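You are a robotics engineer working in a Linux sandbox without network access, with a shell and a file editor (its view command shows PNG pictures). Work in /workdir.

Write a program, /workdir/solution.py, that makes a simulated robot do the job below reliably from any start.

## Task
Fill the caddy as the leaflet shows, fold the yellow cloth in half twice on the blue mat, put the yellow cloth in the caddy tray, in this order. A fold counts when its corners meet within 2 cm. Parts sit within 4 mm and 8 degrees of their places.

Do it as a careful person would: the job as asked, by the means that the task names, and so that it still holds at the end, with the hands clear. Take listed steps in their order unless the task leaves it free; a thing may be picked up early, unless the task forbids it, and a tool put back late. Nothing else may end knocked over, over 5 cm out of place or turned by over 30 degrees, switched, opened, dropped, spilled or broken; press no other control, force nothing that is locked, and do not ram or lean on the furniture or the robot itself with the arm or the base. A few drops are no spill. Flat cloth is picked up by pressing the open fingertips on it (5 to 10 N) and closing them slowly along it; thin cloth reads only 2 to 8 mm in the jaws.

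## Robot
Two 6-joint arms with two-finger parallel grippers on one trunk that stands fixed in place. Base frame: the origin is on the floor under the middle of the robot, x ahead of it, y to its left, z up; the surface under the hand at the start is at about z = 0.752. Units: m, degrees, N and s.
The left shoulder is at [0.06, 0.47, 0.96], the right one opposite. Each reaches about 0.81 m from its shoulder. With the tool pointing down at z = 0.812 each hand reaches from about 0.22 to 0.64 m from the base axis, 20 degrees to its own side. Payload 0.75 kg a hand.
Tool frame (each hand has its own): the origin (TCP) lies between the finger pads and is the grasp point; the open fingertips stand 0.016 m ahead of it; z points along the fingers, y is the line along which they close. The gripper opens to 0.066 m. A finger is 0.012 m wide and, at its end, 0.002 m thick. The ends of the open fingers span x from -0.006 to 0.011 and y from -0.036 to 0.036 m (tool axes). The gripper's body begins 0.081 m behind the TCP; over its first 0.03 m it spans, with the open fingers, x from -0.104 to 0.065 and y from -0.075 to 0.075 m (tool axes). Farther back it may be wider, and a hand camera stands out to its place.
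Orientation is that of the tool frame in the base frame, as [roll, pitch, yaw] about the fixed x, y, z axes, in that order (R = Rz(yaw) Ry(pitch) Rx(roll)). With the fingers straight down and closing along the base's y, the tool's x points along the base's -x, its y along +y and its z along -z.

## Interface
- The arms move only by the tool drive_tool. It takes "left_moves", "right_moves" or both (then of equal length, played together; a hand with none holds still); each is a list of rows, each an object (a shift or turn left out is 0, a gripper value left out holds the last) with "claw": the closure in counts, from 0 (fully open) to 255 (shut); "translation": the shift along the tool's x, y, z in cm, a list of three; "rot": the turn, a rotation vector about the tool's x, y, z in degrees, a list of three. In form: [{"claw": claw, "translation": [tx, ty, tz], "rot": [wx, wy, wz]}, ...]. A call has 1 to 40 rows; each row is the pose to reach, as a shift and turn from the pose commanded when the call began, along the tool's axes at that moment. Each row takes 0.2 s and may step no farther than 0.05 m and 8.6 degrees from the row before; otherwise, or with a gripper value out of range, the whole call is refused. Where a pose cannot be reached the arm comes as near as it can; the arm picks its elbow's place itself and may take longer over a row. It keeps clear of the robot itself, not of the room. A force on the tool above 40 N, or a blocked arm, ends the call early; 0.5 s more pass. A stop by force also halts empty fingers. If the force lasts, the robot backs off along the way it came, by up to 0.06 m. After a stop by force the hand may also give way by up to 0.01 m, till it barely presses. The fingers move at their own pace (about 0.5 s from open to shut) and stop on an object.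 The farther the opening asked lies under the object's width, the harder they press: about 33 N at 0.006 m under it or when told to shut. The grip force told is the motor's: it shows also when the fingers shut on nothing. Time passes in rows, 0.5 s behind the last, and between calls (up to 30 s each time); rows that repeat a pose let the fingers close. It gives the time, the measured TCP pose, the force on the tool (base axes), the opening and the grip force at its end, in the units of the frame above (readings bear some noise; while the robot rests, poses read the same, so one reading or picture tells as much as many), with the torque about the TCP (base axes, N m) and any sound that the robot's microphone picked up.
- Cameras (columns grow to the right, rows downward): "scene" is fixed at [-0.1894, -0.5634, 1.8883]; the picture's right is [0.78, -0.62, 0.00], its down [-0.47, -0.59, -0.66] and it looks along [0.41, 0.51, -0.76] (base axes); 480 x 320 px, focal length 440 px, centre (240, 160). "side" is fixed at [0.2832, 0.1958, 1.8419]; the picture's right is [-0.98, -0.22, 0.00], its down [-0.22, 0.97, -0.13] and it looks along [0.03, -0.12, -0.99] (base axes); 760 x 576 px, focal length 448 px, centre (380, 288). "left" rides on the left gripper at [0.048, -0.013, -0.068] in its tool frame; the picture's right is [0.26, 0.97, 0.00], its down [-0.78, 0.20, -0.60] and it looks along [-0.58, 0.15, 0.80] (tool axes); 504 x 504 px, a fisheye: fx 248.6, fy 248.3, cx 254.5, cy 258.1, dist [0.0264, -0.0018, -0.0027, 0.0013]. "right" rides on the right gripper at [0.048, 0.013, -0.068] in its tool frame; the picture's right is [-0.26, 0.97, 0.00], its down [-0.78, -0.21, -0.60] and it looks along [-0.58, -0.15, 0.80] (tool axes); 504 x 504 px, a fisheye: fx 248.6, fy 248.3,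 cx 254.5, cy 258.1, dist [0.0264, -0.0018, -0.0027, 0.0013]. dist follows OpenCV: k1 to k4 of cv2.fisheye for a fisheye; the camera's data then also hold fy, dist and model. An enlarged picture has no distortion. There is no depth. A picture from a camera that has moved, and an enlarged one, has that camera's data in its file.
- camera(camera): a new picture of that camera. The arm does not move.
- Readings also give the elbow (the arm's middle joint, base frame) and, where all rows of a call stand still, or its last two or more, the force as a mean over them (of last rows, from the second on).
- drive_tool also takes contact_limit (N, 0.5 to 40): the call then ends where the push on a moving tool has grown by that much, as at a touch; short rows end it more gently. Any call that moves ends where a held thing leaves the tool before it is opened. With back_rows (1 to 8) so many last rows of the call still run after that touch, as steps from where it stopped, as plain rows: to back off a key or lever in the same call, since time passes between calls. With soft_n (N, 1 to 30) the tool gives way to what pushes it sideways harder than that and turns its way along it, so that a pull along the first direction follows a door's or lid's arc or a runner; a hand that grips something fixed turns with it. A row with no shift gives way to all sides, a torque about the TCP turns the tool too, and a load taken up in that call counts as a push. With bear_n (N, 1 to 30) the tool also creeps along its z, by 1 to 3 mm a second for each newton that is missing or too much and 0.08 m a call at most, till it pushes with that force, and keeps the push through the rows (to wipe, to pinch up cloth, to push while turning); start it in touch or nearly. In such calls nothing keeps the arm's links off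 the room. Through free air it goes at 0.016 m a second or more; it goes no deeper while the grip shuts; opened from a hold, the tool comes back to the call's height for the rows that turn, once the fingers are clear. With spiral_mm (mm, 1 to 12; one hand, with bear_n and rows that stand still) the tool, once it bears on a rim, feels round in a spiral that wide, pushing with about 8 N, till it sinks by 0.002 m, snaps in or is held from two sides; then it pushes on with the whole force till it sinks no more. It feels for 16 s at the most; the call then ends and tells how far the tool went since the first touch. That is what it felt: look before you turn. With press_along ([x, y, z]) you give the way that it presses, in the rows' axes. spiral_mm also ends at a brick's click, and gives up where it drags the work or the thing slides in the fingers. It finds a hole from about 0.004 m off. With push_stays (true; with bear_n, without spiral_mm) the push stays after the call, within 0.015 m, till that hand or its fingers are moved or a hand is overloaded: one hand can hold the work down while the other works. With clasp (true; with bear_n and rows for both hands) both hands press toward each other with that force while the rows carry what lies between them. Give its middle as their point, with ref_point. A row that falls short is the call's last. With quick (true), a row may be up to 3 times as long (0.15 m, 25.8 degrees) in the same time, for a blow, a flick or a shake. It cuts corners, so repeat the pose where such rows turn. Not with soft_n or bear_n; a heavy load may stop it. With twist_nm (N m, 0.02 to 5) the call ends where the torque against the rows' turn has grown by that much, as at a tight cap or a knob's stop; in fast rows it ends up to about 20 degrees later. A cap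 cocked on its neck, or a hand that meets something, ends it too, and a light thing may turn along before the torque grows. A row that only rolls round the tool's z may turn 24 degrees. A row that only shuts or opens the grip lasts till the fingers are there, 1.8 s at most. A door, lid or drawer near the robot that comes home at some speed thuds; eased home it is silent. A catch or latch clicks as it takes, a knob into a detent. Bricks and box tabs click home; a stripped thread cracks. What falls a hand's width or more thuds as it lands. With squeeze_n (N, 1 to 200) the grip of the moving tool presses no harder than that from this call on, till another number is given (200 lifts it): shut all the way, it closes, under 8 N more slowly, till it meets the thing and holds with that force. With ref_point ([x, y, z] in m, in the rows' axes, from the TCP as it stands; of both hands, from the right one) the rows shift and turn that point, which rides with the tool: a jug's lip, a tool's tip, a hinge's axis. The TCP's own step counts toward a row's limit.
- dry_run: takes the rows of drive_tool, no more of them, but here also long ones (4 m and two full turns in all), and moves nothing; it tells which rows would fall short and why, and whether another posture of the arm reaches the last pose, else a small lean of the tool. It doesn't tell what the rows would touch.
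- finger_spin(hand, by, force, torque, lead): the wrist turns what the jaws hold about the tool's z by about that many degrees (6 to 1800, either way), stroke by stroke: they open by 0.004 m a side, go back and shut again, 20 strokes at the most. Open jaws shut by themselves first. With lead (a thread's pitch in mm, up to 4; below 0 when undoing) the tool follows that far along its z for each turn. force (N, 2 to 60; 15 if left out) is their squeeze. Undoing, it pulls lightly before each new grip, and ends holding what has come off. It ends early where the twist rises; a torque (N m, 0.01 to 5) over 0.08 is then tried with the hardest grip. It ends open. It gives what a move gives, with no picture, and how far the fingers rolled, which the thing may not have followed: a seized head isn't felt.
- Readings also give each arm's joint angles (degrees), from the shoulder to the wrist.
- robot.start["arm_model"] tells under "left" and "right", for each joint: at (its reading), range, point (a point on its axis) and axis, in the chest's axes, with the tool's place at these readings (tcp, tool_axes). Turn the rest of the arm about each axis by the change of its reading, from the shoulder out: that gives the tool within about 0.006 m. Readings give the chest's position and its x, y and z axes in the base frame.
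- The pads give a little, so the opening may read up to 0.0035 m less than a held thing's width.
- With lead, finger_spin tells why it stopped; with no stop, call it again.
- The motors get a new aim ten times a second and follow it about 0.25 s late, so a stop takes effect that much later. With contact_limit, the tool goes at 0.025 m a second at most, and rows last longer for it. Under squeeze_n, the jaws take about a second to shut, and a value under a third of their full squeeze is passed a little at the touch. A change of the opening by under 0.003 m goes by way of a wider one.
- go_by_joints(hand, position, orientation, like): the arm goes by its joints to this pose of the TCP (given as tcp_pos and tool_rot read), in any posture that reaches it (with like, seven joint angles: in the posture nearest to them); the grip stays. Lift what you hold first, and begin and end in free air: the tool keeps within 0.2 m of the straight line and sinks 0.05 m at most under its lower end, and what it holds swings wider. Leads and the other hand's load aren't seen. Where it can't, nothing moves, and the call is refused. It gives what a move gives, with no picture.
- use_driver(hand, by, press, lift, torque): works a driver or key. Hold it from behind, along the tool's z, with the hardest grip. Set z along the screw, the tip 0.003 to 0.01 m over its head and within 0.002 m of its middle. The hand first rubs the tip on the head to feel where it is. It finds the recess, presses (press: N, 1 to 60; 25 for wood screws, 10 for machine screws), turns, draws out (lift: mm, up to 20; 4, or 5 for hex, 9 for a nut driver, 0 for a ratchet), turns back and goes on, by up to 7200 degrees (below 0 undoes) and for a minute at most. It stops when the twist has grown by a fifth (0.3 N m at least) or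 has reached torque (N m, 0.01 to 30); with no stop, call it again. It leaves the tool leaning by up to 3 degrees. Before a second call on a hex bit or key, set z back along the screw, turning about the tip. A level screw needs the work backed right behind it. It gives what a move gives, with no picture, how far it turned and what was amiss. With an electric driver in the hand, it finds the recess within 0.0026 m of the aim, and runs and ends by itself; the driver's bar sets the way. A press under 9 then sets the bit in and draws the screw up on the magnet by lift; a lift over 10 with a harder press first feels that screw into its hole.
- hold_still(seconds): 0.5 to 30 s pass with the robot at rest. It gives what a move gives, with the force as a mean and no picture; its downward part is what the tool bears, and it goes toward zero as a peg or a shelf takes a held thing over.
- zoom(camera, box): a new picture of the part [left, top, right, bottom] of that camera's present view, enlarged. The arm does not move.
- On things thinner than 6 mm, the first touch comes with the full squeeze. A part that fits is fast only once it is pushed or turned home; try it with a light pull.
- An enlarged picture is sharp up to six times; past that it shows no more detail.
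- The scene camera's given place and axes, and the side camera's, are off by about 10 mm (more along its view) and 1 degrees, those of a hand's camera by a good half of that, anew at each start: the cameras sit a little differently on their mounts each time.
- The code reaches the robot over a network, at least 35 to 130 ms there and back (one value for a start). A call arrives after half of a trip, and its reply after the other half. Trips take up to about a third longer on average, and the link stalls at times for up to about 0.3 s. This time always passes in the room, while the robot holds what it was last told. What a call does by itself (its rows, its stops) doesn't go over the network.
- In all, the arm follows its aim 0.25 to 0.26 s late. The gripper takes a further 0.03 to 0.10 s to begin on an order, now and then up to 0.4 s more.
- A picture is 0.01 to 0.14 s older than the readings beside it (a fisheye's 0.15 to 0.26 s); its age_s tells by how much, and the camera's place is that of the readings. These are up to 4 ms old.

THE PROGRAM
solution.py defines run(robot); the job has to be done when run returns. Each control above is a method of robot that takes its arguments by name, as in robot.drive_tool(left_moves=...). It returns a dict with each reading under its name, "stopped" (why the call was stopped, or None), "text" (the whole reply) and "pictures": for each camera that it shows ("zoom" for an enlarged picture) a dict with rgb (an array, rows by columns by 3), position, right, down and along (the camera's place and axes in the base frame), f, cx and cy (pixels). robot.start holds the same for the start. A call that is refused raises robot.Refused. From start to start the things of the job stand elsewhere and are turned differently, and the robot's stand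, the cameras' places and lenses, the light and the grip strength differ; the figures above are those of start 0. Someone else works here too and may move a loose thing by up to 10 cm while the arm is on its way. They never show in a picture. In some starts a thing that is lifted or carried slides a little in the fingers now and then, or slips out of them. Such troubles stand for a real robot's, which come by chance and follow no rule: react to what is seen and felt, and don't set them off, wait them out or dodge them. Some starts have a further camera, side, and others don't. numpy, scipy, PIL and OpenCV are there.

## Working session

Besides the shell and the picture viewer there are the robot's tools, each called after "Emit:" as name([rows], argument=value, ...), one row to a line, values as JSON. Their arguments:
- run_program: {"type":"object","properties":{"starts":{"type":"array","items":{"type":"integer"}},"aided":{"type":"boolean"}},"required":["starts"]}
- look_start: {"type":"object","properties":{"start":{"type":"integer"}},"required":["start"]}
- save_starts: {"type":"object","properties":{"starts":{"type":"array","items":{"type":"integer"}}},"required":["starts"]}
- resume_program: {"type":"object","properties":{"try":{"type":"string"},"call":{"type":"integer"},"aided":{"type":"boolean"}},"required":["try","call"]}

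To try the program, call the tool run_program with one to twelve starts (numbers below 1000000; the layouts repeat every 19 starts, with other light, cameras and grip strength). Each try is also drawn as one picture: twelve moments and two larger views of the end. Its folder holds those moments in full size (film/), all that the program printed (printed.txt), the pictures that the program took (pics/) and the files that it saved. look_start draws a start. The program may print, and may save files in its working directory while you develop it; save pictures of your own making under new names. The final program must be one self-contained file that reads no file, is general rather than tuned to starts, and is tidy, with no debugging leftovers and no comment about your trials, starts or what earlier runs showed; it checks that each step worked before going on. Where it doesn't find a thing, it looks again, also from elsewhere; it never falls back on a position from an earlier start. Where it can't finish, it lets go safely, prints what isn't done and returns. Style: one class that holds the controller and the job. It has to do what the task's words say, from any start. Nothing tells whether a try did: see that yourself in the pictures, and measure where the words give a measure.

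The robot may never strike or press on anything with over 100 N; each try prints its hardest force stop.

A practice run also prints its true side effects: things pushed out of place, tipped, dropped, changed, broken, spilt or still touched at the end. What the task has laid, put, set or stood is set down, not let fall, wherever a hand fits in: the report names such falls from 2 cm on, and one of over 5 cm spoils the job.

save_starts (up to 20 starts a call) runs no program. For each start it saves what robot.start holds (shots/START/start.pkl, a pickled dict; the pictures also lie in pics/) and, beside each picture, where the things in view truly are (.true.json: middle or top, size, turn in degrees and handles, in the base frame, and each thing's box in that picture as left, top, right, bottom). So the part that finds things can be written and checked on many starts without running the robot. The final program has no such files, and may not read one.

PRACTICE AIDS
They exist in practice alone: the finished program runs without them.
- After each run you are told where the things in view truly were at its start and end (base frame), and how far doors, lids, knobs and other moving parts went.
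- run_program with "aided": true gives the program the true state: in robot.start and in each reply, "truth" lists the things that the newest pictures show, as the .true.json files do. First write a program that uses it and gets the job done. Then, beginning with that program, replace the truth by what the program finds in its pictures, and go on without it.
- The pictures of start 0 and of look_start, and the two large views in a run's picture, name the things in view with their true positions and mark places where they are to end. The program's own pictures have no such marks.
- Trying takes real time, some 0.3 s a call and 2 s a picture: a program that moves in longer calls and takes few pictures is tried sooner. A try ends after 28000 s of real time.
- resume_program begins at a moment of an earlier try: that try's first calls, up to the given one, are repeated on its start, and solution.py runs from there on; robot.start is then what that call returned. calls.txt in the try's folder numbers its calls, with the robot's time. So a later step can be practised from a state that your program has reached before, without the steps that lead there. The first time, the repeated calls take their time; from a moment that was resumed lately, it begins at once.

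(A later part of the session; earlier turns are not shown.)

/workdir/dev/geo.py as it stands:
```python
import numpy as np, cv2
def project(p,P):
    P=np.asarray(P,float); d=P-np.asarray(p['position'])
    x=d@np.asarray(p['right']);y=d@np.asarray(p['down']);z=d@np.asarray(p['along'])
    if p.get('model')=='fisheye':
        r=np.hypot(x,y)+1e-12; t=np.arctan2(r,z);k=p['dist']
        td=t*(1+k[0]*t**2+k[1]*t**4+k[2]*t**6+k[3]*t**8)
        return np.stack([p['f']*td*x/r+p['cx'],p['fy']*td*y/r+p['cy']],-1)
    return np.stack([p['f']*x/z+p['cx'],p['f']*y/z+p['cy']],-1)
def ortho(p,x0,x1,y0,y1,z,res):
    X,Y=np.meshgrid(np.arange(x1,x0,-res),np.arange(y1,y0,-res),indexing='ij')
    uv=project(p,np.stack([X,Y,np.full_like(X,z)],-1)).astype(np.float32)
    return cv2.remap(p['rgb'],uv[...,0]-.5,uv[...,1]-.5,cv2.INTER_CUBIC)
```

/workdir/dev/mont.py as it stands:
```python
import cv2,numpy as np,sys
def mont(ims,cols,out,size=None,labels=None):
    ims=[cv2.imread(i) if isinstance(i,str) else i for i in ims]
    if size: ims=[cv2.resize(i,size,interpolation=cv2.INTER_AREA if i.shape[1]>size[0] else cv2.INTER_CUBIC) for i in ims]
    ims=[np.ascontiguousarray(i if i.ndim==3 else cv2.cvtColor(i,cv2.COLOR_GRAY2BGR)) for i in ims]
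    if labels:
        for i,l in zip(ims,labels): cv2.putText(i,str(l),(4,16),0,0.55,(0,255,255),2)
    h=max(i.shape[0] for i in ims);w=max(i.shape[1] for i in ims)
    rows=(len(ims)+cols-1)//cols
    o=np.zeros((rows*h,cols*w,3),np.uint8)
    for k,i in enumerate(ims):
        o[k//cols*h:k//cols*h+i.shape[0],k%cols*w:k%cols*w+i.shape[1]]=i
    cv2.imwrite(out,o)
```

Emit:
run_program(starts=[12,3,16], aided=true)

```text
start 12: the program ran to its end; ended at 80 s after 82 calls; force stops 0; side effects: none; picture: runs/004_start12/film.png
truly, at the start (base frame, m): screen mist bottle middle [0.416, 0.317, 0.806], turned -24.0 degrees; dusting brush middle [0.297, 0.366, 0.796], turned 112.0 degrees; swab box middle [0.29, 0.263, 0.79], turned 45.0 degrees; lens pen middle [0.397, 0.414, 0.796], turned -84.0 degrees; dropper bottle middle [0.339, 0.253, 0.793], turned -88.0 degrees; yellow cloth middle [0.555, 0.346, 0.768], its own corners [[0.446, 0.407, 0.751], [0.489, 0.307, 0.751], [0.615, 0.236, 0.751], [0.535, 0.402, 0.789]], 30% lying open; blue mat top [0.47, 0.04, 0.752], turned -90.0 degrees; caddy tray top [0.405, -0.27, 0.754], turned -90.0 degrees; cleaning caddy middle [0.433, -0.27, 0.767], turned -90.0 degrees
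truly, at the end (base frame, m): screen mist bottle middle [0.416, 0.317, 0.806], turned -24.0 degrees; dusting brush middle [0.297, 0.366, 0.796], turned 112.0 degrees; swab box middle [0.29, 0.263, 0.79], turned 45.0 degrees; lens pen middle [0.397, 0.414, 0.796], turned -84.0 degrees; dropper bottle middle [0.339, 0.253, 0.793], turned -88.0 degrees; yellow cloth middle [0.555, 0.346, 0.768], its own corners [[0.446, 0.407, 0.751], [0.489, 0.307, 0.751], [0.615, 0.236, 0.751], [0.535, 0.402, 0.789]], 30% lying open; blue mat top [0.47, 0.04, 0.752], turned -90.0 degrees; caddy tray top [0.405, -0.27, 0.754], turned -90.0 degrees; cleaning caddy middle [0.433, -0.27, 0.767], turned -90.0 degrees
 [-176.3, 24.4, 150.7] F [-0.9, -1.2, -0.8] gap 0.0663 0.1 
 24.5 left [0.5028, 0.0015, 0.9139] [-178.9, 39.7, 134.9] F [4.0, -4.3, -1.9] gap 0.0663 0.0 
 26.7 left [0.5256, 0.2474, 0.9277] [179.4, 1.6, 90.3] F [-5.8, 2.3, -1.5] gap 0.0663 0.0 
 28.5 left [0.5294, 0.2504, 0.9206] [-179.9, -0.1, 45.2] F [-5.2, 1.9, 0.0] gap 0.0663 0.1 
 32.0 left [0.4032, 0.1532, 1.037] [179.2, -1.4, 149.2] F [0.2, -0.7, -1.7] gap 0.0663 0.0 
 33.8 left [0.332, -0.0037, 0.913] [-179.6, 1.1, -180.0] F [-3.6, 5.0, -0.2] gap 0.0663 0.0 
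 36.0 left [0.35, 0.2982, 0.9937] [-179.1, 0.2, -179.4] F [3.0, -1.3, -0.3] gap 0.0663 0.1 
 37.0 left [0.3487, 0.2989, 0.9939] [-179.1, 0.1, -179.5] F [2.2, -1.8, 0.4] gap 0.0332 0.0 
 38.1 left [0.3478, 0.299, 0.9938] [-179.2, -0.1, -179.5] F [1.3, -1.9, -0.1] gap 0.0 25.9 
 42.0 right [0.3458, -0.3034, 0.9998] [179.8, 0.0, -180.0] F [-2.5, -2.1, -1.4] gap 0.0662 0.0 
 44.3 right [0.3546, -0.2982, 0.9351] [-179.6, 0.4, -120.5] F [1.1, 0.3, 2.2] gap 0.0662 0.0 
 45.7 right [0.4455, -0.2986, 0.9449] [179.5, -0.3, -89.8] F [-2.9, -0.5, -0.7] gap 0.0662 0.0 
 48.7 right [0.3522, -0.1045, 0.9485] [-179.4, 0.0, -179.2] F [-3.0, -2.9, -1.0] gap 0.0662 0.0 
 50.0 right [0.3319, 0.0006, 0.8981] [-179.6, 0.2, 180.0] F [-2.6, -4.9, -0.5] gap 0.0662 0.1 
 51.8 right [0.3318, 0.002, 0.8979] [-179.8, -0.1, -136.4] F [1.6, 2.1, 0.3] gap 0.0662 0.1 
 53.6 right [0.3295, 0.0005, 0.8931] [179.6, -0.3, -89.8] F [3.6, 6.2, 0.0] gap 0.0662 0.0 
 57.8 right [0.3281, -0.0019, 0.9006] [-179.6, 0.0, 136.0] F [1.2, 1.7, -0.9] gap 0.0662 0.0 
 59.7 right [0.4492, -0.1001, 0.9045] [179.2, 0.3, 179.2] F [-3.2, -2.7, -1.2] gap 0.0662 0.0 
 61.3 right [0.5489, -0.0981, 0.9144] [176.7, 23.8, -150.6] F [4.8, 3.6, -1.2] gap 0.0662 0.0 
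 62.6 right [0.501, -0.0017, 0.9174] [178.3, 39.9, -135.4] F [4.2, 3.9, -0.8] gap 0.0662 0.1 
 64.8 right [0.528, -0.2468, 0.9296] [-179.2, 1.6, -90.4] F [-4.1, -3.1, -0.8] gap 0.0662 0.1 
 66.7 right [0.5307, -0.2503, 0.9215] [-179.7, -0.2, -44.9] F [-0.8, 0.3, -0.4] gap 0.0662 0.0 
 70.2 right [0.4007, -0.1498, 1.0371] [-179.0, -1.6, -149.4] F [0.5, -0.3, -1.2] gap 0.0662 0.1 
 72.0 right [0.3322, -0.0003, 0.9131] [179.5, 1.0, 180.0] F [-2.9, -4.2, -0.4] gap 0.0662 0.0 
 74.2 right [0.3513, -0.2974, 0.9972] [179.4, -0.3, 179.4] F [2.7, 1.4, 0.6] gap 0.0662 0.0 
 75.2 right [0.3497, -0.298, 0.9964] [179.4, -0.4, 179.9] F [3.1, 1.6, 0.8] gap 0.033 0.0 
 76.7 right [0.3495, -0.298, 0.9964] [179.3, -0.4, 179.9] F [2.2, 1.7, 0.8] gap 0.0001 25.8

start 3: the program ran to its end; ended at 86 s after 82 calls; force stops 0; side effects: none; picture: runs/004_start3/film.png
truly, at the start (base frame, m): screen mist bottle middle [0.319, 0.275, 0.806], turned 108.0 degrees; dusting brush middle [0.279, 0.461, 0.796], turned -12.0 degrees; swab box middle [0.307, 0.341, 0.79], turned 126.0 degrees; lens pen middle [0.364, 0.424, 0.796], turned -70.0 degrees; dropper bottle middle [0.374, 0.321, 0.793], turned -69.0 degrees; yellow cloth middle [0.585, 0.385, 0.767], its own corners [[0.476, 0.425, 0.757], [0.505, 0.346, 0.751], [0.647, 0.308, 0.751], [0.627, 0.471, 0.769]], 32% lying open; blue mat top [0.47, 0.04, 0.752], turned -90.0 degrees; caddy tray top [0.405, -0.27, 0.754], turned -90.0 degrees; cleaning caddy middle [0.433, -0.27, 0.767], turned -90.0 degrees
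truly, at the end (base frame, m): screen mist bottle middle [0.319, 0.275, 0.806], turned 108.0 degrees; dusting brush middle [0.279, 0.461, 0.796], turned -12.0 degrees; swab box middle [0.307, 0.341, 0.79], turned 126.0 degrees; lens pen middle [0.364, 0.424, 0.796], turned -70.0 degrees; dropper bottle middle [0.374, 0.321, 0.793], turned -69.0 degrees; yellow cloth middle [0.585, 0.385, 0.767], its own corners [[0.476, 0.425, 0.757], [0.505, 0.346, 0.751], [0.647, 0.308, 0.751], [0.627, 0.471, 0.769]], 32% lying open; blue mat top [0.47, 0.04, 0.752], turned -90.0 degrees; caddy tray top [0.405, -0.27, 0.754], turned -90.0 degrees; cleaning caddy middle [0.433, -0.27, 0.767], turned -90.0 degrees
9169] [-176.5, 24.1, 150.8] F [-0.3, 0.6, -1.4] gap 0.0661 0.0 
 26.0 left [0.5001, -0.0014, 0.9158] [-178.6, 39.7, 135.2] F [3.4, -4.8, -0.8] gap 0.0661 0.0 
 28.5 left [0.5324, 0.2517, 0.9274] [179.2, 1.3, 90.3] F [-4.0, 0.7, -0.3] gap 0.0661 0.0 
 30.6 left [0.5297, 0.2514, 0.9235] [179.8, -0.3, 45.2] F [-4.4, 1.8, 0.4] gap 0.0661 0.1 
 34.2 left [0.3983, 0.1503, 1.0367] [179.5, -1.6, 149.0] F [0.5, 0.7, -2.0] gap 0.0661 0.0 
 36.2 left [0.3342, 0.0031, 0.9113] [-179.8, 1.0, 179.8] F [-2.3, 5.4, -0.1] gap 0.0661 0.0 
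 38.6 left [0.3457, 0.2939, 0.9954] [-179.2, 0.2, -179.1] F [2.8, -0.9, 0.9] gap 0.0661 0.0 
 40.1 left [0.3449, 0.2941, 0.995] [-179.3, 0.0, -179.6] F [2.0, -2.5, -0.8] gap 0.0329 0.0 
 41.3 left [0.3448, 0.2938, 0.9953] [-179.0, -0.1, -179.6] F [3.7, -1.8, 0.7] gap 0.0 22.4 
 45.5 right [0.3475, -0.3038, 0.9989] [179.9, -0.1, -180.0] F [-2.2, -1.4, 0.4] gap 0.0659 0.1 
 47.8 right [0.3543, -0.3007, 0.9357] [-179.3, 0.5, -120.8] F [1.3, 0.3, 0.8] gap 0.0659 0.1 
 49.4 right [0.4446, -0.2961, 0.9429] [179.3, -0.2, -89.5] F [-3.3, -1.0, -0.1] gap 0.0659 0.0 
 52.5 right [0.3533, -0.1044, 0.9512] [-179.5, 0.2, -179.2] F [-2.0, -3.9, -1.7] gap 0.0659 0.1 
 53.9 right [0.33, 0.0023, 0.8974] [-179.5, 0.1, 179.9] F [-2.8, -5.1, -0.5] gap 0.0659 0.0 
 55.9 right [0.3293, 0.001, 0.8917] [180.0, -0.8, -135.6] F [2.1, 3.6, 0.1] gap 0.0659 0.1 
 57.9 right [0.3308, 0.0002, 0.8984] [180.0, 0.0, -89.8] F [1.5, 3.5, -0.7] gap 0.0659 0.0 
 62.1 right [0.3307, -0.0012, 0.9004] [179.9, 0.0, 135.5] F [2.5, 3.6, -1.7] gap 0.0659 0.0 
 64.0 right [0.4486, -0.1013, 0.907] [179.4, 0.0, 178.9] F [-3.0, -1.9, -0.7] gap 0.0659 0.1 
 65.8 right [0.5495, -0.0987, 0.9136] [176.8, 24.1, -150.4] F [3.2, 2.4, 0.5] gap 0.0659 0.0 
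 67.2 right [0.4986, -0.0003, 0.9181] [178.1, 39.5, -135.6] F [3.8, 4.6, -0.4] gap 0.0659 0.1 
 69.5 right [0.5304, -0.2493, 0.9277] [-179.0, 1.7, -90.2] F [-4.7, -2.5, -1.6] gap 0.0659 0.1 
 71.5 right [0.532, -0.2527, 0.9211] [179.7, -0.3, -45.3] F [-4.8, -2.0, -0.6] gap 0.0659 0.1 
 75.0 right [0.3993, -0.1486, 1.0379] [-179.3, -1.3, -149.1] F [0.5, -0.2, -2.2] gap 0.0659 0.0 
 77.0 right [0.3319, 0.0002, 0.9116] [179.6, 1.3, -179.9] F [-2.7, -5.0, -0.2] gap 0.0659 0.0 
 79.5 right [0.3505, -0.2959, 0.9927] [179.3, -0.1, 179.6] F [3.7, 1.0, -0.2] gap 0.0659 0.0 
 80.7 right [0.3486, -0.296, 0.9928] [179.2, -0.5, 179.7] F [3.1, 1.8, 0.9] gap 0.0328 0.0 
 81.9 right [0.3486, -0.2961, 0.9927] [179.2, -0.5, 179.7] F [2.3, 1.1, 0.0] gap 0.0 22.8

start 16: the program ran to its end; ended at 82 s after 82 calls; force stops 0; side effects: none; picture: runs/004_start16/film.png
truly, at the start (base frame, m): screen mist bottle middle [0.283, 0.348, 0.806], turned -101.0 degrees; dusting brush middle [0.416, 0.439, 0.796], turned 74.0 degrees; swab box middle [0.348, 0.409, 0.79], turned 115.0 degrees; lens pen middle [0.417, 0.339, 0.796], turned -67.0 degrees; dropper bottle middle [0.428, 0.259, 0.793], turned 25.0 degrees; yellow cloth middle [0.582, 0.351, 0.767], its own corners [[0.47, 0.416, 0.751], [0.478, 0.311, 0.751], [0.663, 0.248, 0.751], [0.667, 0.454, 0.751]], 38% lying open; blue mat top [0.47, 0.04, 0.752], turned -90.0 degrees; caddy tray top [0.405, -0.27, 0.754], turned -90.0 degrees; cleaning caddy middle [0.433, -0.27, 0.767], turned -90.0 degrees
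truly, at the end (base frame, m): screen mist bottle middle [0.283, 0.348, 0.806], turned -101.0 degrees; dusting brush middle [0.416, 0.439, 0.796], turned 74.0 degrees; swab box middle [0.348, 0.409, 0.79], turned 115.0 degrees; lens pen middle [0.417, 0.339, 0.796], turned -67.0 degrees; dropper bottle middle [0.428, 0.259, 0.793], turned 25.0 degrees; yellow cloth middle [0.582, 0.351, 0.767], its own corners [[0.47, 0.416, 0.751], [0.478, 0.311, 0.751], [0.663, 0.248, 0.751], [0.667, 0.454, 0.751]], 38% lying open; blue mat top [0.47, 0.04, 0.752], turned -90.0 degrees; caddy tray top [0.405, -0.27, 0.754], turned -90.0 degrees; cleaning caddy middle [0.433, -0.27, 0.767], turned -90.0 degrees
76.3, 24.0, 150.8] F [5.1, -4.5, -0.7] gap 0.0661 0.0 
 24.4 left [0.5011, -0.0019, 0.9185] [-178.6, 39.9, 135.8] F [3.9, -4.5, -0.4] gap 0.0661 0.1 
 26.8 left [0.5299, 0.2499, 0.9296] [179.0, 1.4, 89.9] F [-4.0, 1.8, -0.2] gap 0.0661 0.0 
 28.7 left [0.5319, 0.252, 0.9205] [-180.0, 0.1, 45.3] F [-4.0, 1.5, -0.8] gap 0.0661 0.1 
 32.4 left [0.4004, 0.1523, 1.0376] [179.0, -1.4, 149.0] F [1.4, -1.1, -2.2] gap 0.0661 0.1 
 34.3 left [0.3314, -0.0005, 0.9138] [-179.3, 1.0, 179.9] F [-2.8, 4.6, -1.1] gap 0.0661 0.2 
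 36.6 left [0.3501, 0.2915, 0.9945] [-179.3, 0.2, -179.3] F [3.4, -1.7, -0.1] gap 0.0661 0.2 
 37.7 left [0.3489, 0.2922, 0.9948] [-179.5, 0.0, -179.5] F [1.4, -1.0, -0.4] gap 0.0331 0.1 
 38.8 left [0.3484, 0.2927, 0.9946] [-179.6, -0.2, -179.5] F [0.9, -0.8, 0.1] gap 0.0 22.9 
 42.9 right [0.346, -0.3042, 1.0002] [179.9, -0.1, -179.5] F [-1.6, -1.8, -1.9] gap 0.0659 0.0 
 45.2 right [0.3546, -0.2974, 0.934] [-179.6, 0.6, -120.6] F [0.5, 0.8, 1.5] gap 0.0659 0.2 
 46.7 right [0.4434, -0.2996, 0.9448] [179.3, -0.5, -89.9] F [-3.5, -1.0, -1.0] gap 0.0659 0.0 
 49.8 right [0.3532, -0.1032, 0.9486] [-179.7, 0.3, -179.3] F [-2.4, -4.0, 0.2] gap 0.0659 0.1 
 51.1 right [0.3311, -0.0022, 0.8997] [-179.5, 0.3, 179.9] F [-2.3, -4.5, -1.3] gap 0.0659 0.1 
 53.0 right [0.3317, 0.0025, 0.9003] [-180.0, -0.2, -136.1] F [-3.8, -6.1, -1.6] gap 0.0659 0.1 
 54.8 right [0.3314, 0.0025, 0.894] [179.9, 0.0, -90.0] F [1.1, 3.0, 0.4] gap 0.0659 0.0 
 58.9 right [0.3287, -0.0014, 0.8938] [-179.3, 0.0, 136.2] F [2.0, 2.7, -1.0] gap 0.0659 0.1 
 60.8 right [0.4458, -0.1019, 0.9014] [179.9, -0.3, 179.0] F [-2.2, -0.6, -0.8] gap 0.0659 0.1 
 62.5 right [0.5502, -0.0982, 0.9194] [176.3, 24.5, -150.7] F [2.0, 0.9, -0.6] gap 0.0659 0.0 
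 63.8 right [0.5002, 0.001, 0.9201] [178.5, 40.1, -135.3] F [3.4, 4.3, 0.2] gap 0.0659 0.1 
 66.1 right [0.5281, -0.2498, 0.9292] [-179.3, 1.1, -90.3] F [-5.0, -2.4, -1.1] gap 0.0659 0.0 
 68.0 right [0.5308, -0.2509, 0.9195] [179.8, 0.2, -45.1] F [-5.0, -2.4, 0.1] gap 0.0659 0.1 
 71.6 right [0.4016, -0.1523, 1.0385] [-179.2, -1.1, -149.6] F [-0.4, 0.1, -3.8] gap 0.0659 0.1 
 73.5 right [0.3312, -0.0009, 0.9108] [179.4, 1.2, -179.6] F [-2.6, -5.0, 0.0] gap 0.0659 0.0 
 75.8 right [0.3485, -0.2917, 0.9958] [179.5, -0.2, 179.5] F [3.8, 2.4, 0.2] gap 0.0659 0.1 
 76.9 right [0.348, -0.2923, 0.996] [179.5, -0.3, 179.6] F [2.7, 1.9, 0.4] gap 0.0331 0.0 
 77.9 right [0.3478, -0.2924, 0.996] [179.5, -0.3, 179.7] F [2.2, 2.7, -0.5] gap 0.0001 23.4
```

```bash
cd /workdir; ls runs runs/*start12; cat runs/*start12/printed.txt
```

```text
runs:
002_start0
004_start12
004_start16
004_start3

runs/004_start12:
calls.txt
film
film.png
log.pkl
pics
printed.txt
solution.py
/workdir/runs/004_start12 ['.link', 'solution.py', 'printed.txt', 'pics']
 3.8 left [0.3514, 0.3028, 1.0038] [179.9, 0.2, 179.9] F [1.6, 0.0, 1.0] gap 0.0663 0.1 
 6.0 left [0.3514, 0.299, 0.9307] [179.6, 0.4, 121.2] F [0.2, 0.4, 1.4] gap 0.0663 0.1 
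 7.4 left [0.445, 0.2957, 0.942] [-179.2, -0.3, 89.0] F [-3.1, 1.3, -1.1] gap 0.0663 0.2 
 10.6 left [0.3534, 0.1072, 0.9508] [179.3, 0.1, 179.6] F [-3.4, 3.6, -0.6] gap 0.0663 0.0 
 12.0 left [0.3321, -0.0014, 0.9006] [179.7, 0.2, -179.9] F [-3.6, 5.4, 0.5] gap 0.0663 0.1 
 13.8 left [0.3312, -0.0032, 0.8966] [-179.8, 0.1, 135.9] F [1.5, -2.2, 0.1] gap 0.0663 0.0 
 15.6 left [0.3296, 0.0005, 0.8922] [-179.7, -0.7, 90.2] F [3.0, -6.9, -0.1] gap 0.0663 0.0 
 19.7 left [0.3292, 0.0002, 0.8998] [179.8, 0.0, -136.0] F [2.8, -4.2, 0.0] gap 0.0663 0.1 
 21.5 left [0.4457, 0.1011, 0.9026] [-179.5, -0.2, -179.4] F [-2.1, 1.6, -1.0] gap 0.0663 0.0 
 23.1 left [0.5507, 0.0967, 0.9214] [-176.3, 24.4, 150.7] F [-0.9, -1.2, -0.8] gap 0.0663 0.1 
 24.5 left [0.5028, 0.0015, 0.9139] [-178.9, 39.7, 134.9] F [4.0, -4.3, -1.9] gap 0.0663 0.0 
 26.7 left [0.5256, 0.2474, 0.9277] [179.4, 1.6, 90.3] F [-5.8, 2.3, -1.5] gap 0.0663 0.0 
 28.5 left [0.5294, 0.2504, 0.9206] [-179.9, -0.1, 45.2] F [-5.2, 1.9, 0.0] gap 0.0663 0.1 
 32.0 left [0.4032, 0.1532, 1.037] [179.2, -1.4, 149.2] F [0.2, -0.7, -1.7] gap 0.0663 0.0 
 33.8 left [0.332, -0.0037, 0.913] [-179.6, 1.1, -180.0] F [-3.6, 5.0, -0.2] gap 0.0663 0.0 
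 36.0 left [0.35, 0.2982, 0.9937] [-179.1, 0.2, -179.4] F [3.0, -1.3, -0.3] gap 0.0663 0.1 
 37.0 left [0.3487, 0.2989, 0.9939] [-179.1, 0.1, -179.5] F [2.2, -1.8, 0.4] gap 0.0332 0.0 
 38.1 left [0.3478, 0.299, 0.9938] [-179.2, -0.1, -179.5] F [1.3, -1.9, -0.1] gap 0.0 25.9 
 42.0 right [0.3458, -0.3034, 0.9998] [179.8, 0.0, -180.0] F [-2.5, -2.1, -1.4] gap 0.0662 0.0 
 44.3 right [0.3546, -0.2982, 0.9351] [-179.6, 0.4, -120.5] F [1.1, 0.3, 2.2] gap 0.0662 0.0 
 45.7 right [0.4455, -0.2986, 0.9449] [179.5, -0.3, -89.8] F [-2.9, -0.5, -0.7] gap 0.0662 0.0 
 48.7 right [0.3522, -0.1045, 0.9485] [-179.4, 0.0, -179.2] F [-3.0, -2.9, -1.0] gap 0.0662 0.0 
 50.0 right [0.3319, 0.0006, 0.8981] [-179.6, 0.2, 180.0] F [-2.6, -4.9, -0.5] gap 0.0662 0.1 
 51.8 right [0.3318, 0.002, 0.8979] [-179.8, -0.1, -136.4] F [1.6, 2.1, 0.3] gap 0.0662 0.1 
 53.6 right [0.3295, 0.0005, 0.8931] [179.6, -0.3, -89.8] F [3.6, 6.2, 0.0] gap 0.0662 0.0 
 57.8 right [0.3281, -0.0019, 0.9006] [-179.6, 0.0, 136.0] F [1.2, 1.7, -0.9] gap 0.0662 0.0 
 59.7 right [0.4492, -0.1001, 0.9045] [179.2, 0.3, 179.2] F [-3.2, -2.7, -1.2] gap 0.0662 0.0 
 61.3 right [0.5489, -0.0981, 0.9144] [176.7, 23.8, -150.6] F [4.8, 3.6, -1.2] gap 0.0662 0.0 
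 62.6 right [0.501, -0.0017, 0.9174] [178.3, 39.9, -135.4] F [4.2, 3.9, -0.8] gap 0.0662 0.1 
 64.8 right [0.528, -0.2468, 0.9296] [-179.2, 1.6, -90.4] F [-4.1, -3.1, -0.8] gap 0.0662 0.1 
 66.7 right [0.5307, -0.2503, 0.9215] [-179.7, -0.2, -44.9] F [-0.8, 0.3, -0.4] gap 0.0662 0.0 
 70.2 right [0.4007, -0.1498, 1.0371] [-179.0, -1.6, -149.4] F [0.5, -0.3, -1.2] gap 0.0662 0.1 
 72.0 right [0.3322, -0.0003, 0.9131] [179.5, 1.0, 180.0] F [-2.9, -4.2, -0.4] gap 0.0662 0.0 
 74.2 right [0.3513, -0.2974, 0.9972] [179.4, -0.3, 179.4] F [2.7, 1.4, 0.6] gap 0.0662 0.0 
 75.2 right [0.3497, -0.298, 0.9964] [179.4, -0.4, 179.9] F [3.1, 1.6, 0.8] gap 0.033 0.0 
 76.7 right [0.3495, -0.298, 0.9964] [179.3, -0.4, 179.9] F [2.2, 1.7, 0.8] gap 0.0001 25.8 
```

```bash
cd /workdir; python3 -c "
import sys;sys.path.insert(0,'dev')
from mont import *
import pickle
L=pickle.load(open('runs/004_start12/log.pkl','rb'))
mont([L[i]['pic']['rgb'][...,::-1] for i in [1,2,4,11,16,17]],3,'v/a.png')
O=[]
for s in (12,3,16):
    L=pickle.load(open(f'runs/004_start{s}/log.pkl','rb'))
    O+=[l['pic']['rgb'][...,::-1] for l in L[-3:]]
mont(O,3,'v/b.png',size=(480,480))
"
```

```text
(no output)
```

View /workdir/v/a.png

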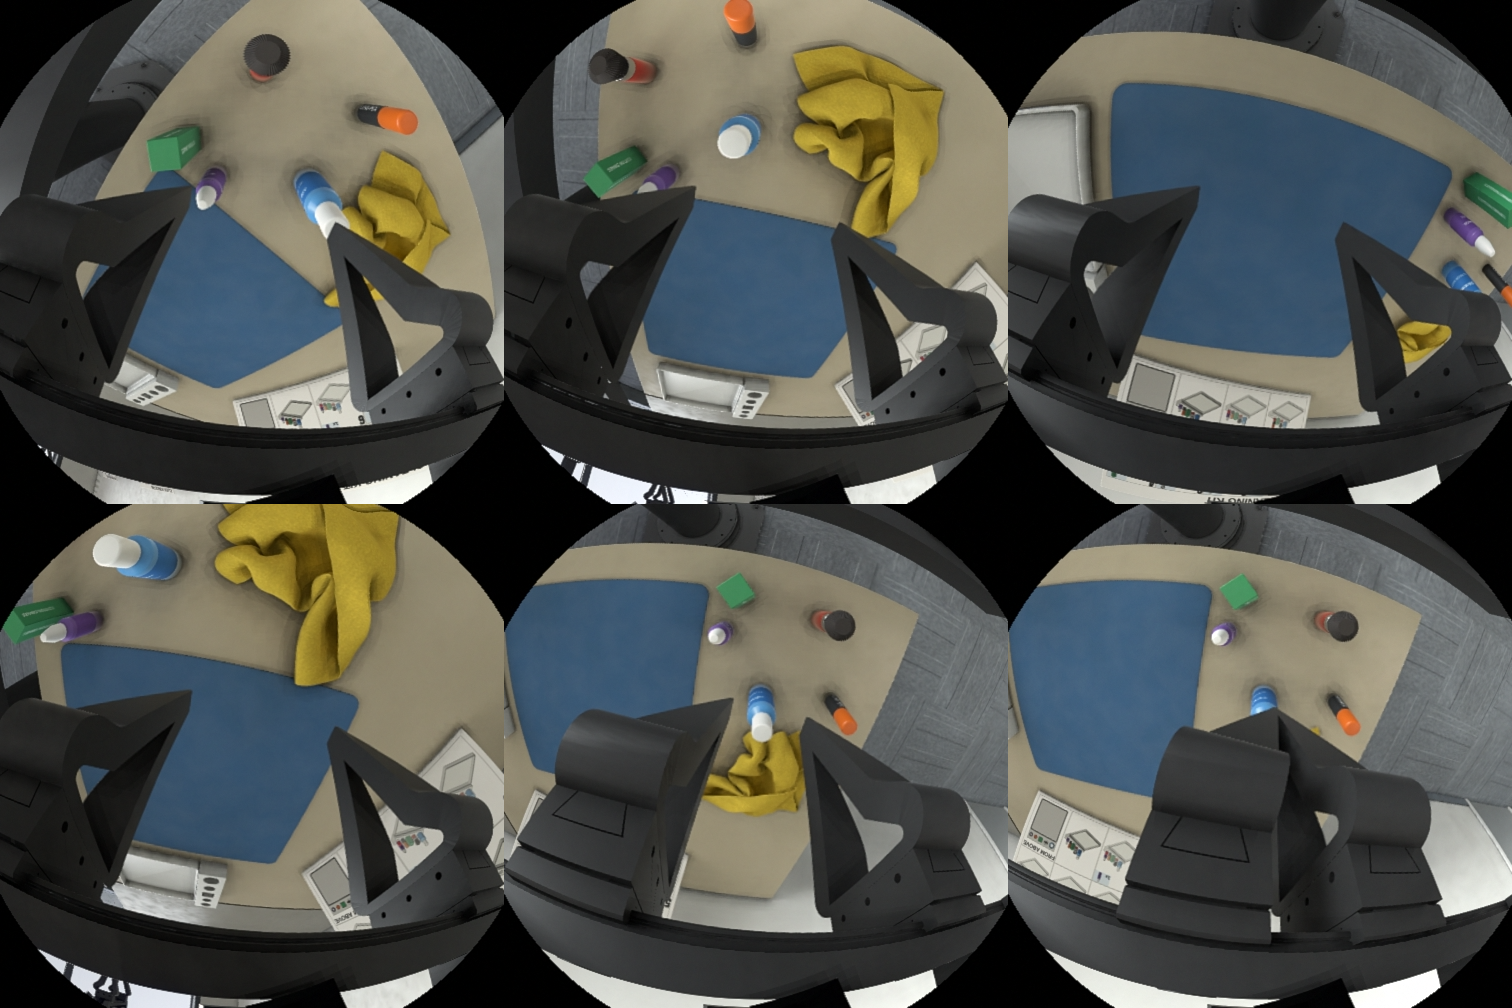

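View /workdir/v/b.png

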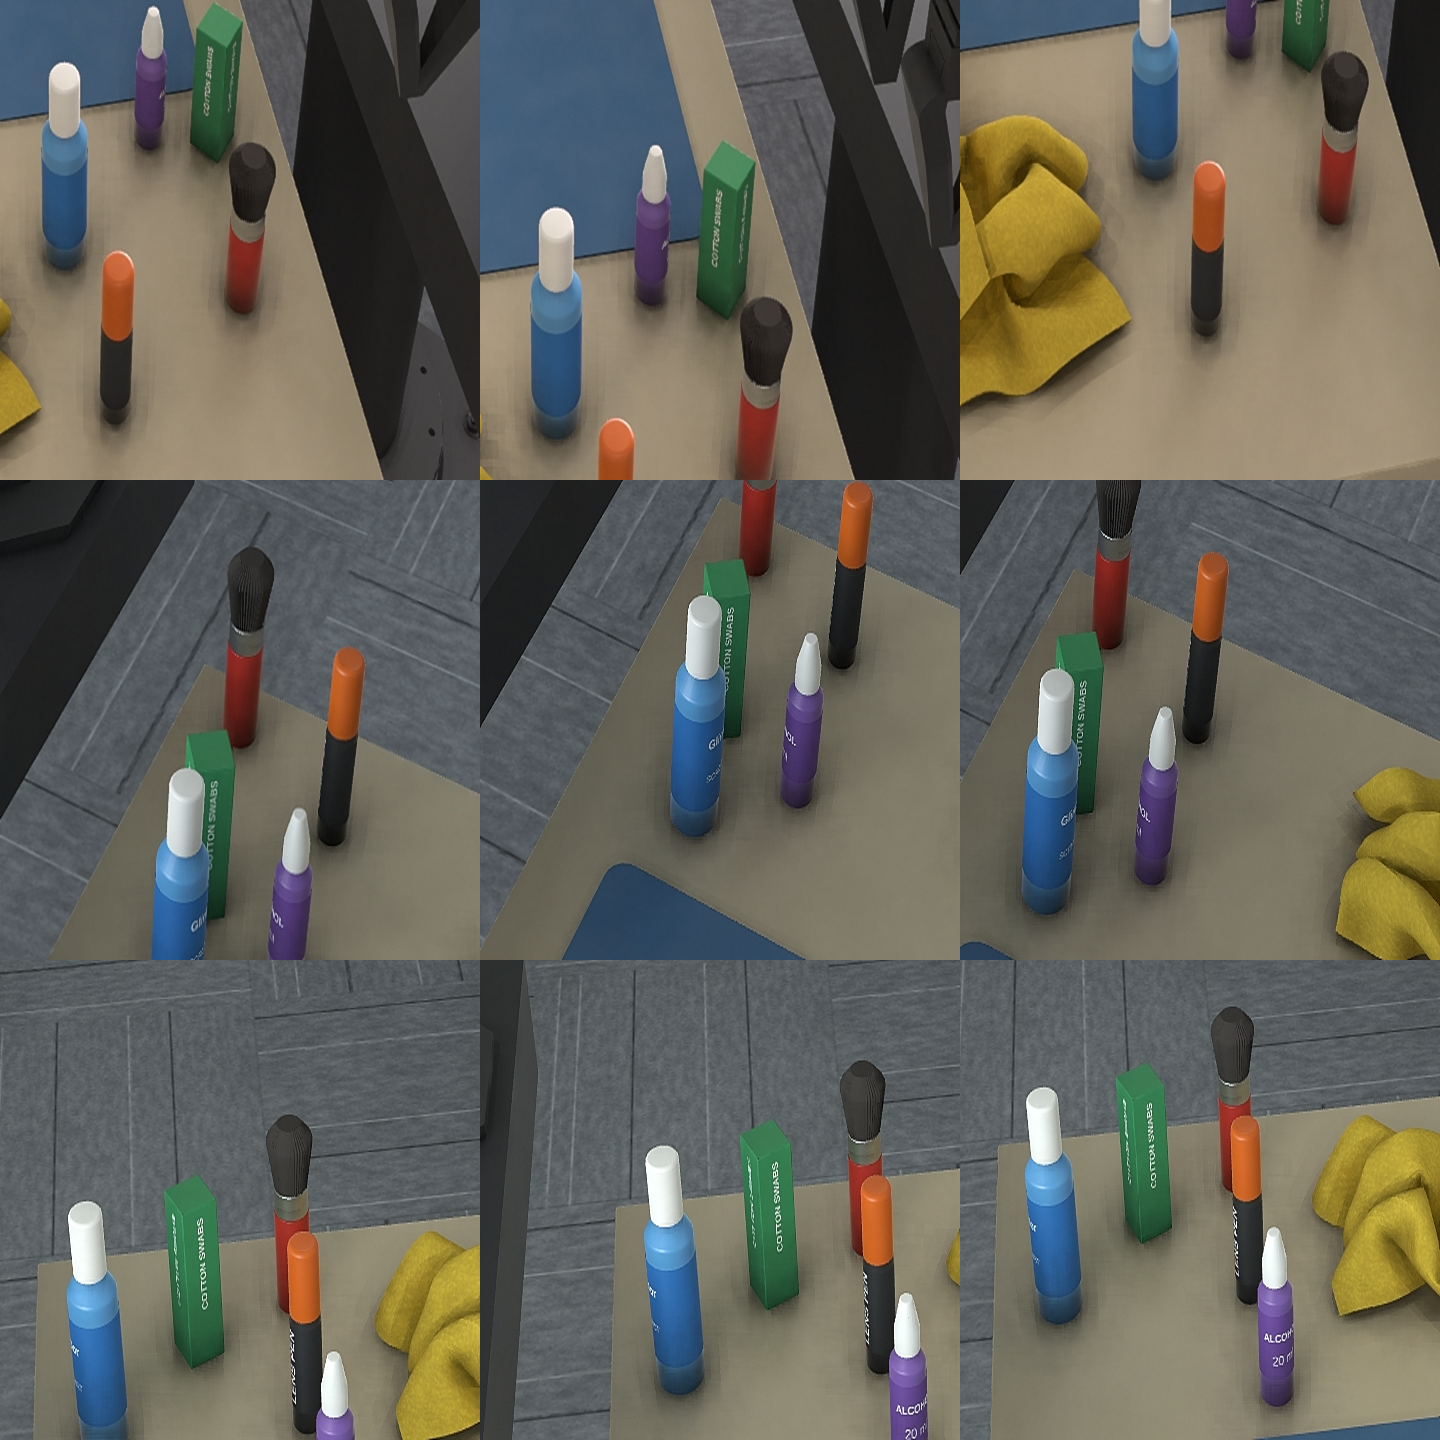

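```bash
cd /workdir; cat >> dev/geo.py <<'E'
def rays_cam(p,uv):
    uv=np.asarray(uv,float)
    x=(uv[...,0]-p['cx'])/p['f'];y=(uv[...,1]-p['cy'])/p.get('fy',p['f'])
    if p.get('model')=='fisheye':
        td=np.hypot(x,y)+1e-12;t=td.copy();k=p['dist']
        for _ in range(6): t=td/(1+k[0]*t**2+k[1]*t**4+k[2]*t**6+k[3]*t**8)
        return np.stack([np.sin(t)*x/td,np.sin(t)*y/td,np.cos(t)],-1)
    v=np.stack([x,y,np.ones_like(x)],-1);return v/np.linalg.norm(v,axis=-1,keepdims=True)
def camR(p):
    R=np.stack([p['right'],p['down'],p['along']],1);u,_,v=np.linalg.svd(R);return u@v
from scipy import ndimage as ndi
def mat_edge(p):
    f=cv2.GaussianBlur(p['rgb'].astype(np.float32),(0,0),0.8)
    S=f.sum(2)+10
    bl=(f[...,2]-f[...,0])/S
    m=((bl>0.15)&(S>90)).astype(np.uint8)
    m=cv2.morphologyEx(m,cv2.MORPH_OPEN,np.ones((3,3),np.uint8))
    n,lab,st,_=cv2.connectedComponentsWithStats(m)
    if n<2: return np.zeros((0,2))
    big=1+np.argmax(st[1:,4]); mc=np.median(f[lab==big],0); mch=mc/mc.sum()
    keep=[i for i in range(1,n) if st[i,4]>300 and np.abs(np.median(f[lab==i],0)/np.median(f[lab==i],0).sum()-mch).max()<0.03]
    m=np.isin(lab,keep).astype(np.uint8)
    cs,_=cv2.findContours(m,cv2.RETR_EXTERNAL,cv2.CHAIN_APPROX_NONE)
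    P=np.concatenate([c[:,0] for c in cs]).astype(float)
    g=cv2.GaussianBlur(m.astype(np.float32),(0,0),2);gy,gx=np.gradient(g)
    N=-np.stack([gx[P[:,1].astype(int),P[:,0].astype(int)],gy[P[:,1].astype(int),P[:,0].astype(int)]],1);N/=np.linalg.norm(N,axis=1,keepdims=True)+1e-9
    ts=np.arange(-4,5.01,0.5)
    Q=P[:,None]+ts[None,:,None]*N[:,None]
    V=np.stack([ndi.map_coordinates(f[...,c],[Q[...,1],Q[...,0]],order=1) for c in range(3)],-1)
    d=V[...,2]-V[...,0]
    out=V[:,-1];ins=V[:,0]
    ok=(out[:,0]-out[:,2]>0.03*out.sum(1))&(out[:,0]>1.5*ins[:,0])&(out[:,2]>0.5*out[:,0])&(np.abs(ins/ins.sum(1,keepdims=True)-mch).max(1)<0.04)
    a=np.clip((d-d[:,-1:])/(d[:,:1]-d[:,-1:]+1e-6),0,1)
    t=ts[0]+(a[:,1:]+a[:,:-1]).sum(1)*0.25
    return (P+t[:,None]*N)[ok]
def sq_dist(xy,half=0.18,r=0.015):
    q=np.abs(xy)-(half-r)
    return np.linalg.norm(np.maximum(q,0),axis=-1)+np.minimum(q.max(-1),0)-r
E
cat > dev/a1.py <<'E'
import sys;sys.path.insert(0,'dev')
from geo import *;import pickle
from scipy.optimize import least_squares
from scipy.spatial.transform import Rotation as Rot
np.set_printoptions(precision=1,suppress=True,linewidth=200)
off=0.5
for s in map(int,sys.argv[1:]):
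  L=pickle.load(open(f'runs/004_start{s}/log.pkl','rb'))
  for l in L[:38]:
    p=l['pic'];E=mat_edge(p)+off
    if len(E)<100: print('few');continue
    v=rays_cam(p,E);R0=camR(p);c0=np.array(p['position'])
    def res(x,pr=True):
        R=Rot.from_rotvec(x[3:]).as_matrix()@R0;c=c0+x[:3];w=v@R.T;t=(0.752-c[2])/np.minimum(w[:,2],-.05)
        X=c[:2]+w[:,:2]*t[:,None]
        return np.r_[sq_dist(X-[0.47,0.04])/t*p['f']*np.sqrt(np.abs(w[:,2])),x[:3]/0.01*.3,x[3:]/0.05*.3]
    x=np.zeros(6)
    for fs in(20,3,0.7): o=least_squares(res,x,loss='cauchy',f_scale=fs);x=o.x
    sd=np.sqrt(np.diag(np.linalg.inv(o.jac.T@o.jac)))
    h=l['cam']
    if h in('left','right'):
        r=l['r'];tp=np.array(r[h+'_tcp_pos']);Rt=Rot.from_euler('xyz',r[h+'_tool_rot'],degrees=True).as_matrix()
        dt=c0+x[:3]+Rot.from_rotvec(x[3:]).apply(tp-c0)-tp
        print(h[0],np.array(r[h+'_joint angles'])[[0,1,3,4,5,6]].round().astype(int),len(E),'rms%.2f'%np.median(np.abs(o.fun)),'dtcp',dt*1000,'drot',np.degrees(x[3:]),'tool',Rt.T@np.degrees(x[3:]),'sd%.1f'%(sd[:3].max()*1000))
    else: print(h,len(E),'rms%.2f'%np.median(np.abs(o.fun)),x[:3]*1000,np.degrees(x[3:]))
E
python3 dev/a1.py 12
```

```text
l [ 30  -4 105   0  78  30] 381 rms0.06 dtcp [ 4.6 -6.6 16. ] drot [ 0.8  1.7 -2.2] tool [-0.8  1.7  2.2] sd3.6
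l [ 30   1 114   0  64 -28] 359 rms0.07 dtcp [ 1.5 -5.1 13.8] drot [ 1.1  1.4 -1.7] tool [0.6 1.7 1.7] sd1.2
l [ 24  16  92   0  73 -67] 396 rms0.09 dtcp [-4.4 -3.8 13. ] drot [ 1.2  1.2 -1.4] tool [1.2 1.2 1.4] sd2.2
l [51 24 78  0 79 51] 754 rms0.06 dtcp [ 4.4 -1.8 11.4] drot [ 0.9  0.8 -2.4] tool [-0.9  0.8  2.4] sd0.9
l [60 43 55  0 83 60] 732 rms0.05 dtcp [ 6.5  4.3 13.5] drot [ 1.3  0.6 -2.1] tool [-1.2  0.6  2.2] sd0.5
l [60 43 55  0 82 16] 711 rms0.06 dtcp [ 3.7  2.8 12.6] drot [ 1.4  0.6 -1.6] tool [-0.6  1.4  1.6] sd0.6
l [ 60  43  56   0  82 -30] 496 rms0.06 dtcp [ 3.1  4.5 12. ] drot [ 1.6  0.4 -1.6] tool [0.4 1.6 1.6] sd1.3
l [ 60  42  56   0  82 104] 601 rms0.07 dtcp [ 8.3  1.8 13.1] drot [ 0.8  0.4 -3. ] tool [-0.9 -0.3  3. ] sd2.0
l [44 40 60  0 80 44] 584 rms0.07 dtcp [-0.6 -4.6 12.5] drot [ 1.   0.9 -1.7] tool [-1.   0.9  1.7] sd0.9
l [37 40 60  1 56  7] 431 rms0.07 dtcp [-11.4   1.1   8.1] drot [ 2.3  1.2 -1.6] tool [-0.7  2.3  1.9] sd1.2
l [47 38 70  0 32  1] 435 rms0.05 dtcp [-7.6  4.7  2.7] drot [ 2.3  0.1 -1.7] tool [-0.1  1.7  2.2] sd27.2
l [ 25  34  66   1  79 -65] 643 rms0.08 dtcp [-3.2 -6.3 12.1] drot [ 0.7  1.1 -1.8] tool [1.2 0.6 1.8] sd0.9
l [  25   36   64    0   80 -110] 549 rms0.08 dtcp [-1.6 -1.1 12.7] drot [ 1.1  1.1 -1.5] tool [1.5 0.  1.5] sd0.9
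l [43 23 62  0 96 12] 616 rms0.07 dtcp [ 2.2 -2.5  9. ] drot [ 1.   1.  -2.6] tool [-0.5  1.4  2.6] sd0.9
l [60 42 54 -1 83 60] 716 rms0.06 dtcp [ 7.1  3.9 14.5] drot [ 1.3  0.5 -2.5] tool [-1.2  0.6  2.5] sd0.5
l [ 30  -3 106   1  76  31] 427 rms0.06 dtcp [  4.9 -11.5  11.7] drot [ 0.8  1.2 -2.3] tool [-0.8  1.3  2.3] sd2.1
l [ 30  -3 107   1  76  30] 427 rms0.06 dtcp [ 4.6 -7.9 12.9] drot [ 0.9  1.4 -2.3] tool [-0.9  1.4  2.3] sd6.1
l [ 30  -3 107   1  76  30] 525 rms0.06 dtcp [ 4.7 -7.7 12.3] drot [ 0.7  1.4 -2.3] tool [-0.8  1.4  2.3] sd1.4
r [ 30  -4 106   0  78  30] 225 rms0.04 dtcp [-1.6  2.5 -3. ] drot [-1.  -0.1  4. ] tool [ 1.  -0.1 -4. ] sd27.9
r [ 30   1 113   0  65 -29] 302 rms0.07 dtcp [2.3 0.9 0.5] drot [-1.2 -0.8  3.4] tool [ 1.2  0.6 -3.4] sd6.4
r [ 24  16  92   0  73 -66] 339 rms0.07 dtcp [ 1.   2.3 -1.7] drot [-0.9 -0.8  3.3] tool [ 0.8  1.  -3.3] sd2.6
r [52 24 78  0 79 51] 698 rms0.05 dtcp [-2.3 -1.3 -2.1] drot [-1.1 -0.7  4.3] tool [ 1.1 -0.7 -4.3] sd0.9
r [60 43 55  0 82 60] 802 rms0.05 dtcp [-1.2 -5.7  0.2] drot [-1.1 -0.7  3.7] tool [ 1.  -0.8 -3.7] sd0.5
r [60 43 55  0 82 16] 703 rms0.05 dtcp [ 1.9 -5.4 -0.4] drot [-0.9 -0.9  3.3] tool [ 1.3 -0.1 -3.3] sd0.7
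r [ 60  43  56   0  82 -30] 781 rms0.07 dtcp [ 7.2 -5.6 -1. ] drot [-0.8 -1.   3.2] tool [ 1.1  0.8 -3.2] sd0.6
r [ 60  42  57   0  82 104] 438 rms0.05 dtcp [-3.1  2.2 -1.4] drot [-0.9 -0.6  4.2] tool [ 0.3 -1.1 -4.2] sd1.0
r [43 40 59  0 80 44] 425 rms0.06 dtcp [-2.8  0.7 -0. ] drot [-1.2 -0.1  3.4] tool [ 1.2 -0.1 -3.4] sd4.4
r [37 40 61  0 56  7] 413 rms0.05 dtcp [-9.8 -3.1 -4.3] drot [-2.4 -1.1  2.8] tool [ 1.3  0.5 -3.6] sd1.4
r [47 37 70  1 32  1] 473 rms0.05 dtcp [-3.9 -9.4 -6.9] drot [-2.8 -1.9  2.4] tool [ 1.   0.7 -3.9] sd3.8
r [ 25  34  65   1  80 -65] 383 rms0.07 dtcp [ 1.7  5.9 -0.9] drot [-0.4 -1.4  3.3] tool [ 1.3  0.3 -3.4] sd1.3
r [  25   35   64    0   80 -110] 475 rms0.07 dtcp [ 5.4  5.5 -0. ] drot [-0.6 -0.9  3.7] tool [ 0.2  1.1 -3.7] sd1.3
r [44 24 61 -1 97 13] 573 rms0.06 dtcp [-0.8 -1.4 -4.4] drot [-1.  -0.7  4.2] tool [ 1.3 -0.2 -4.2] sd1.1
r [60 41 56 -1 82 60] 786 rms0.05 dtcp [-1.  -5.   0.5] drot [-1.2 -0.7  4. ] tool [ 1.1 -0.7 -4. ] sd0.6
r [ 30  -3 105   1  77  31] 233 rms0.05 dtcp [-0.5  4.8 -1.8] drot [-0.5 -0.4  3.9] tool [ 0.5 -0.4 -3.9] sd26.9
r [ 30  -3 106   1  77  30] 262 rms0.04 dtcp [-0.7  4.2  1.9] drot [-1.3 -0.1  3.9] tool [ 1.4 -0.1 -3.9] sd12.7
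r [ 30  -3 106   1  77  30] 387 rms0.04 dtcp [-1.1  4.2 -0.4] drot [-1.2 -0.2  3.9] tool [ 1.2 -0.1 -3.9] sd2.9
side 788 rms0.05 [ 10.6  -0.2 -25.1] [-0.1  0.2 -0.6]
scene 325 rms0.09 [  7.1 -14.4 -13.9] [ 0.  -0.3 -0.6]
```

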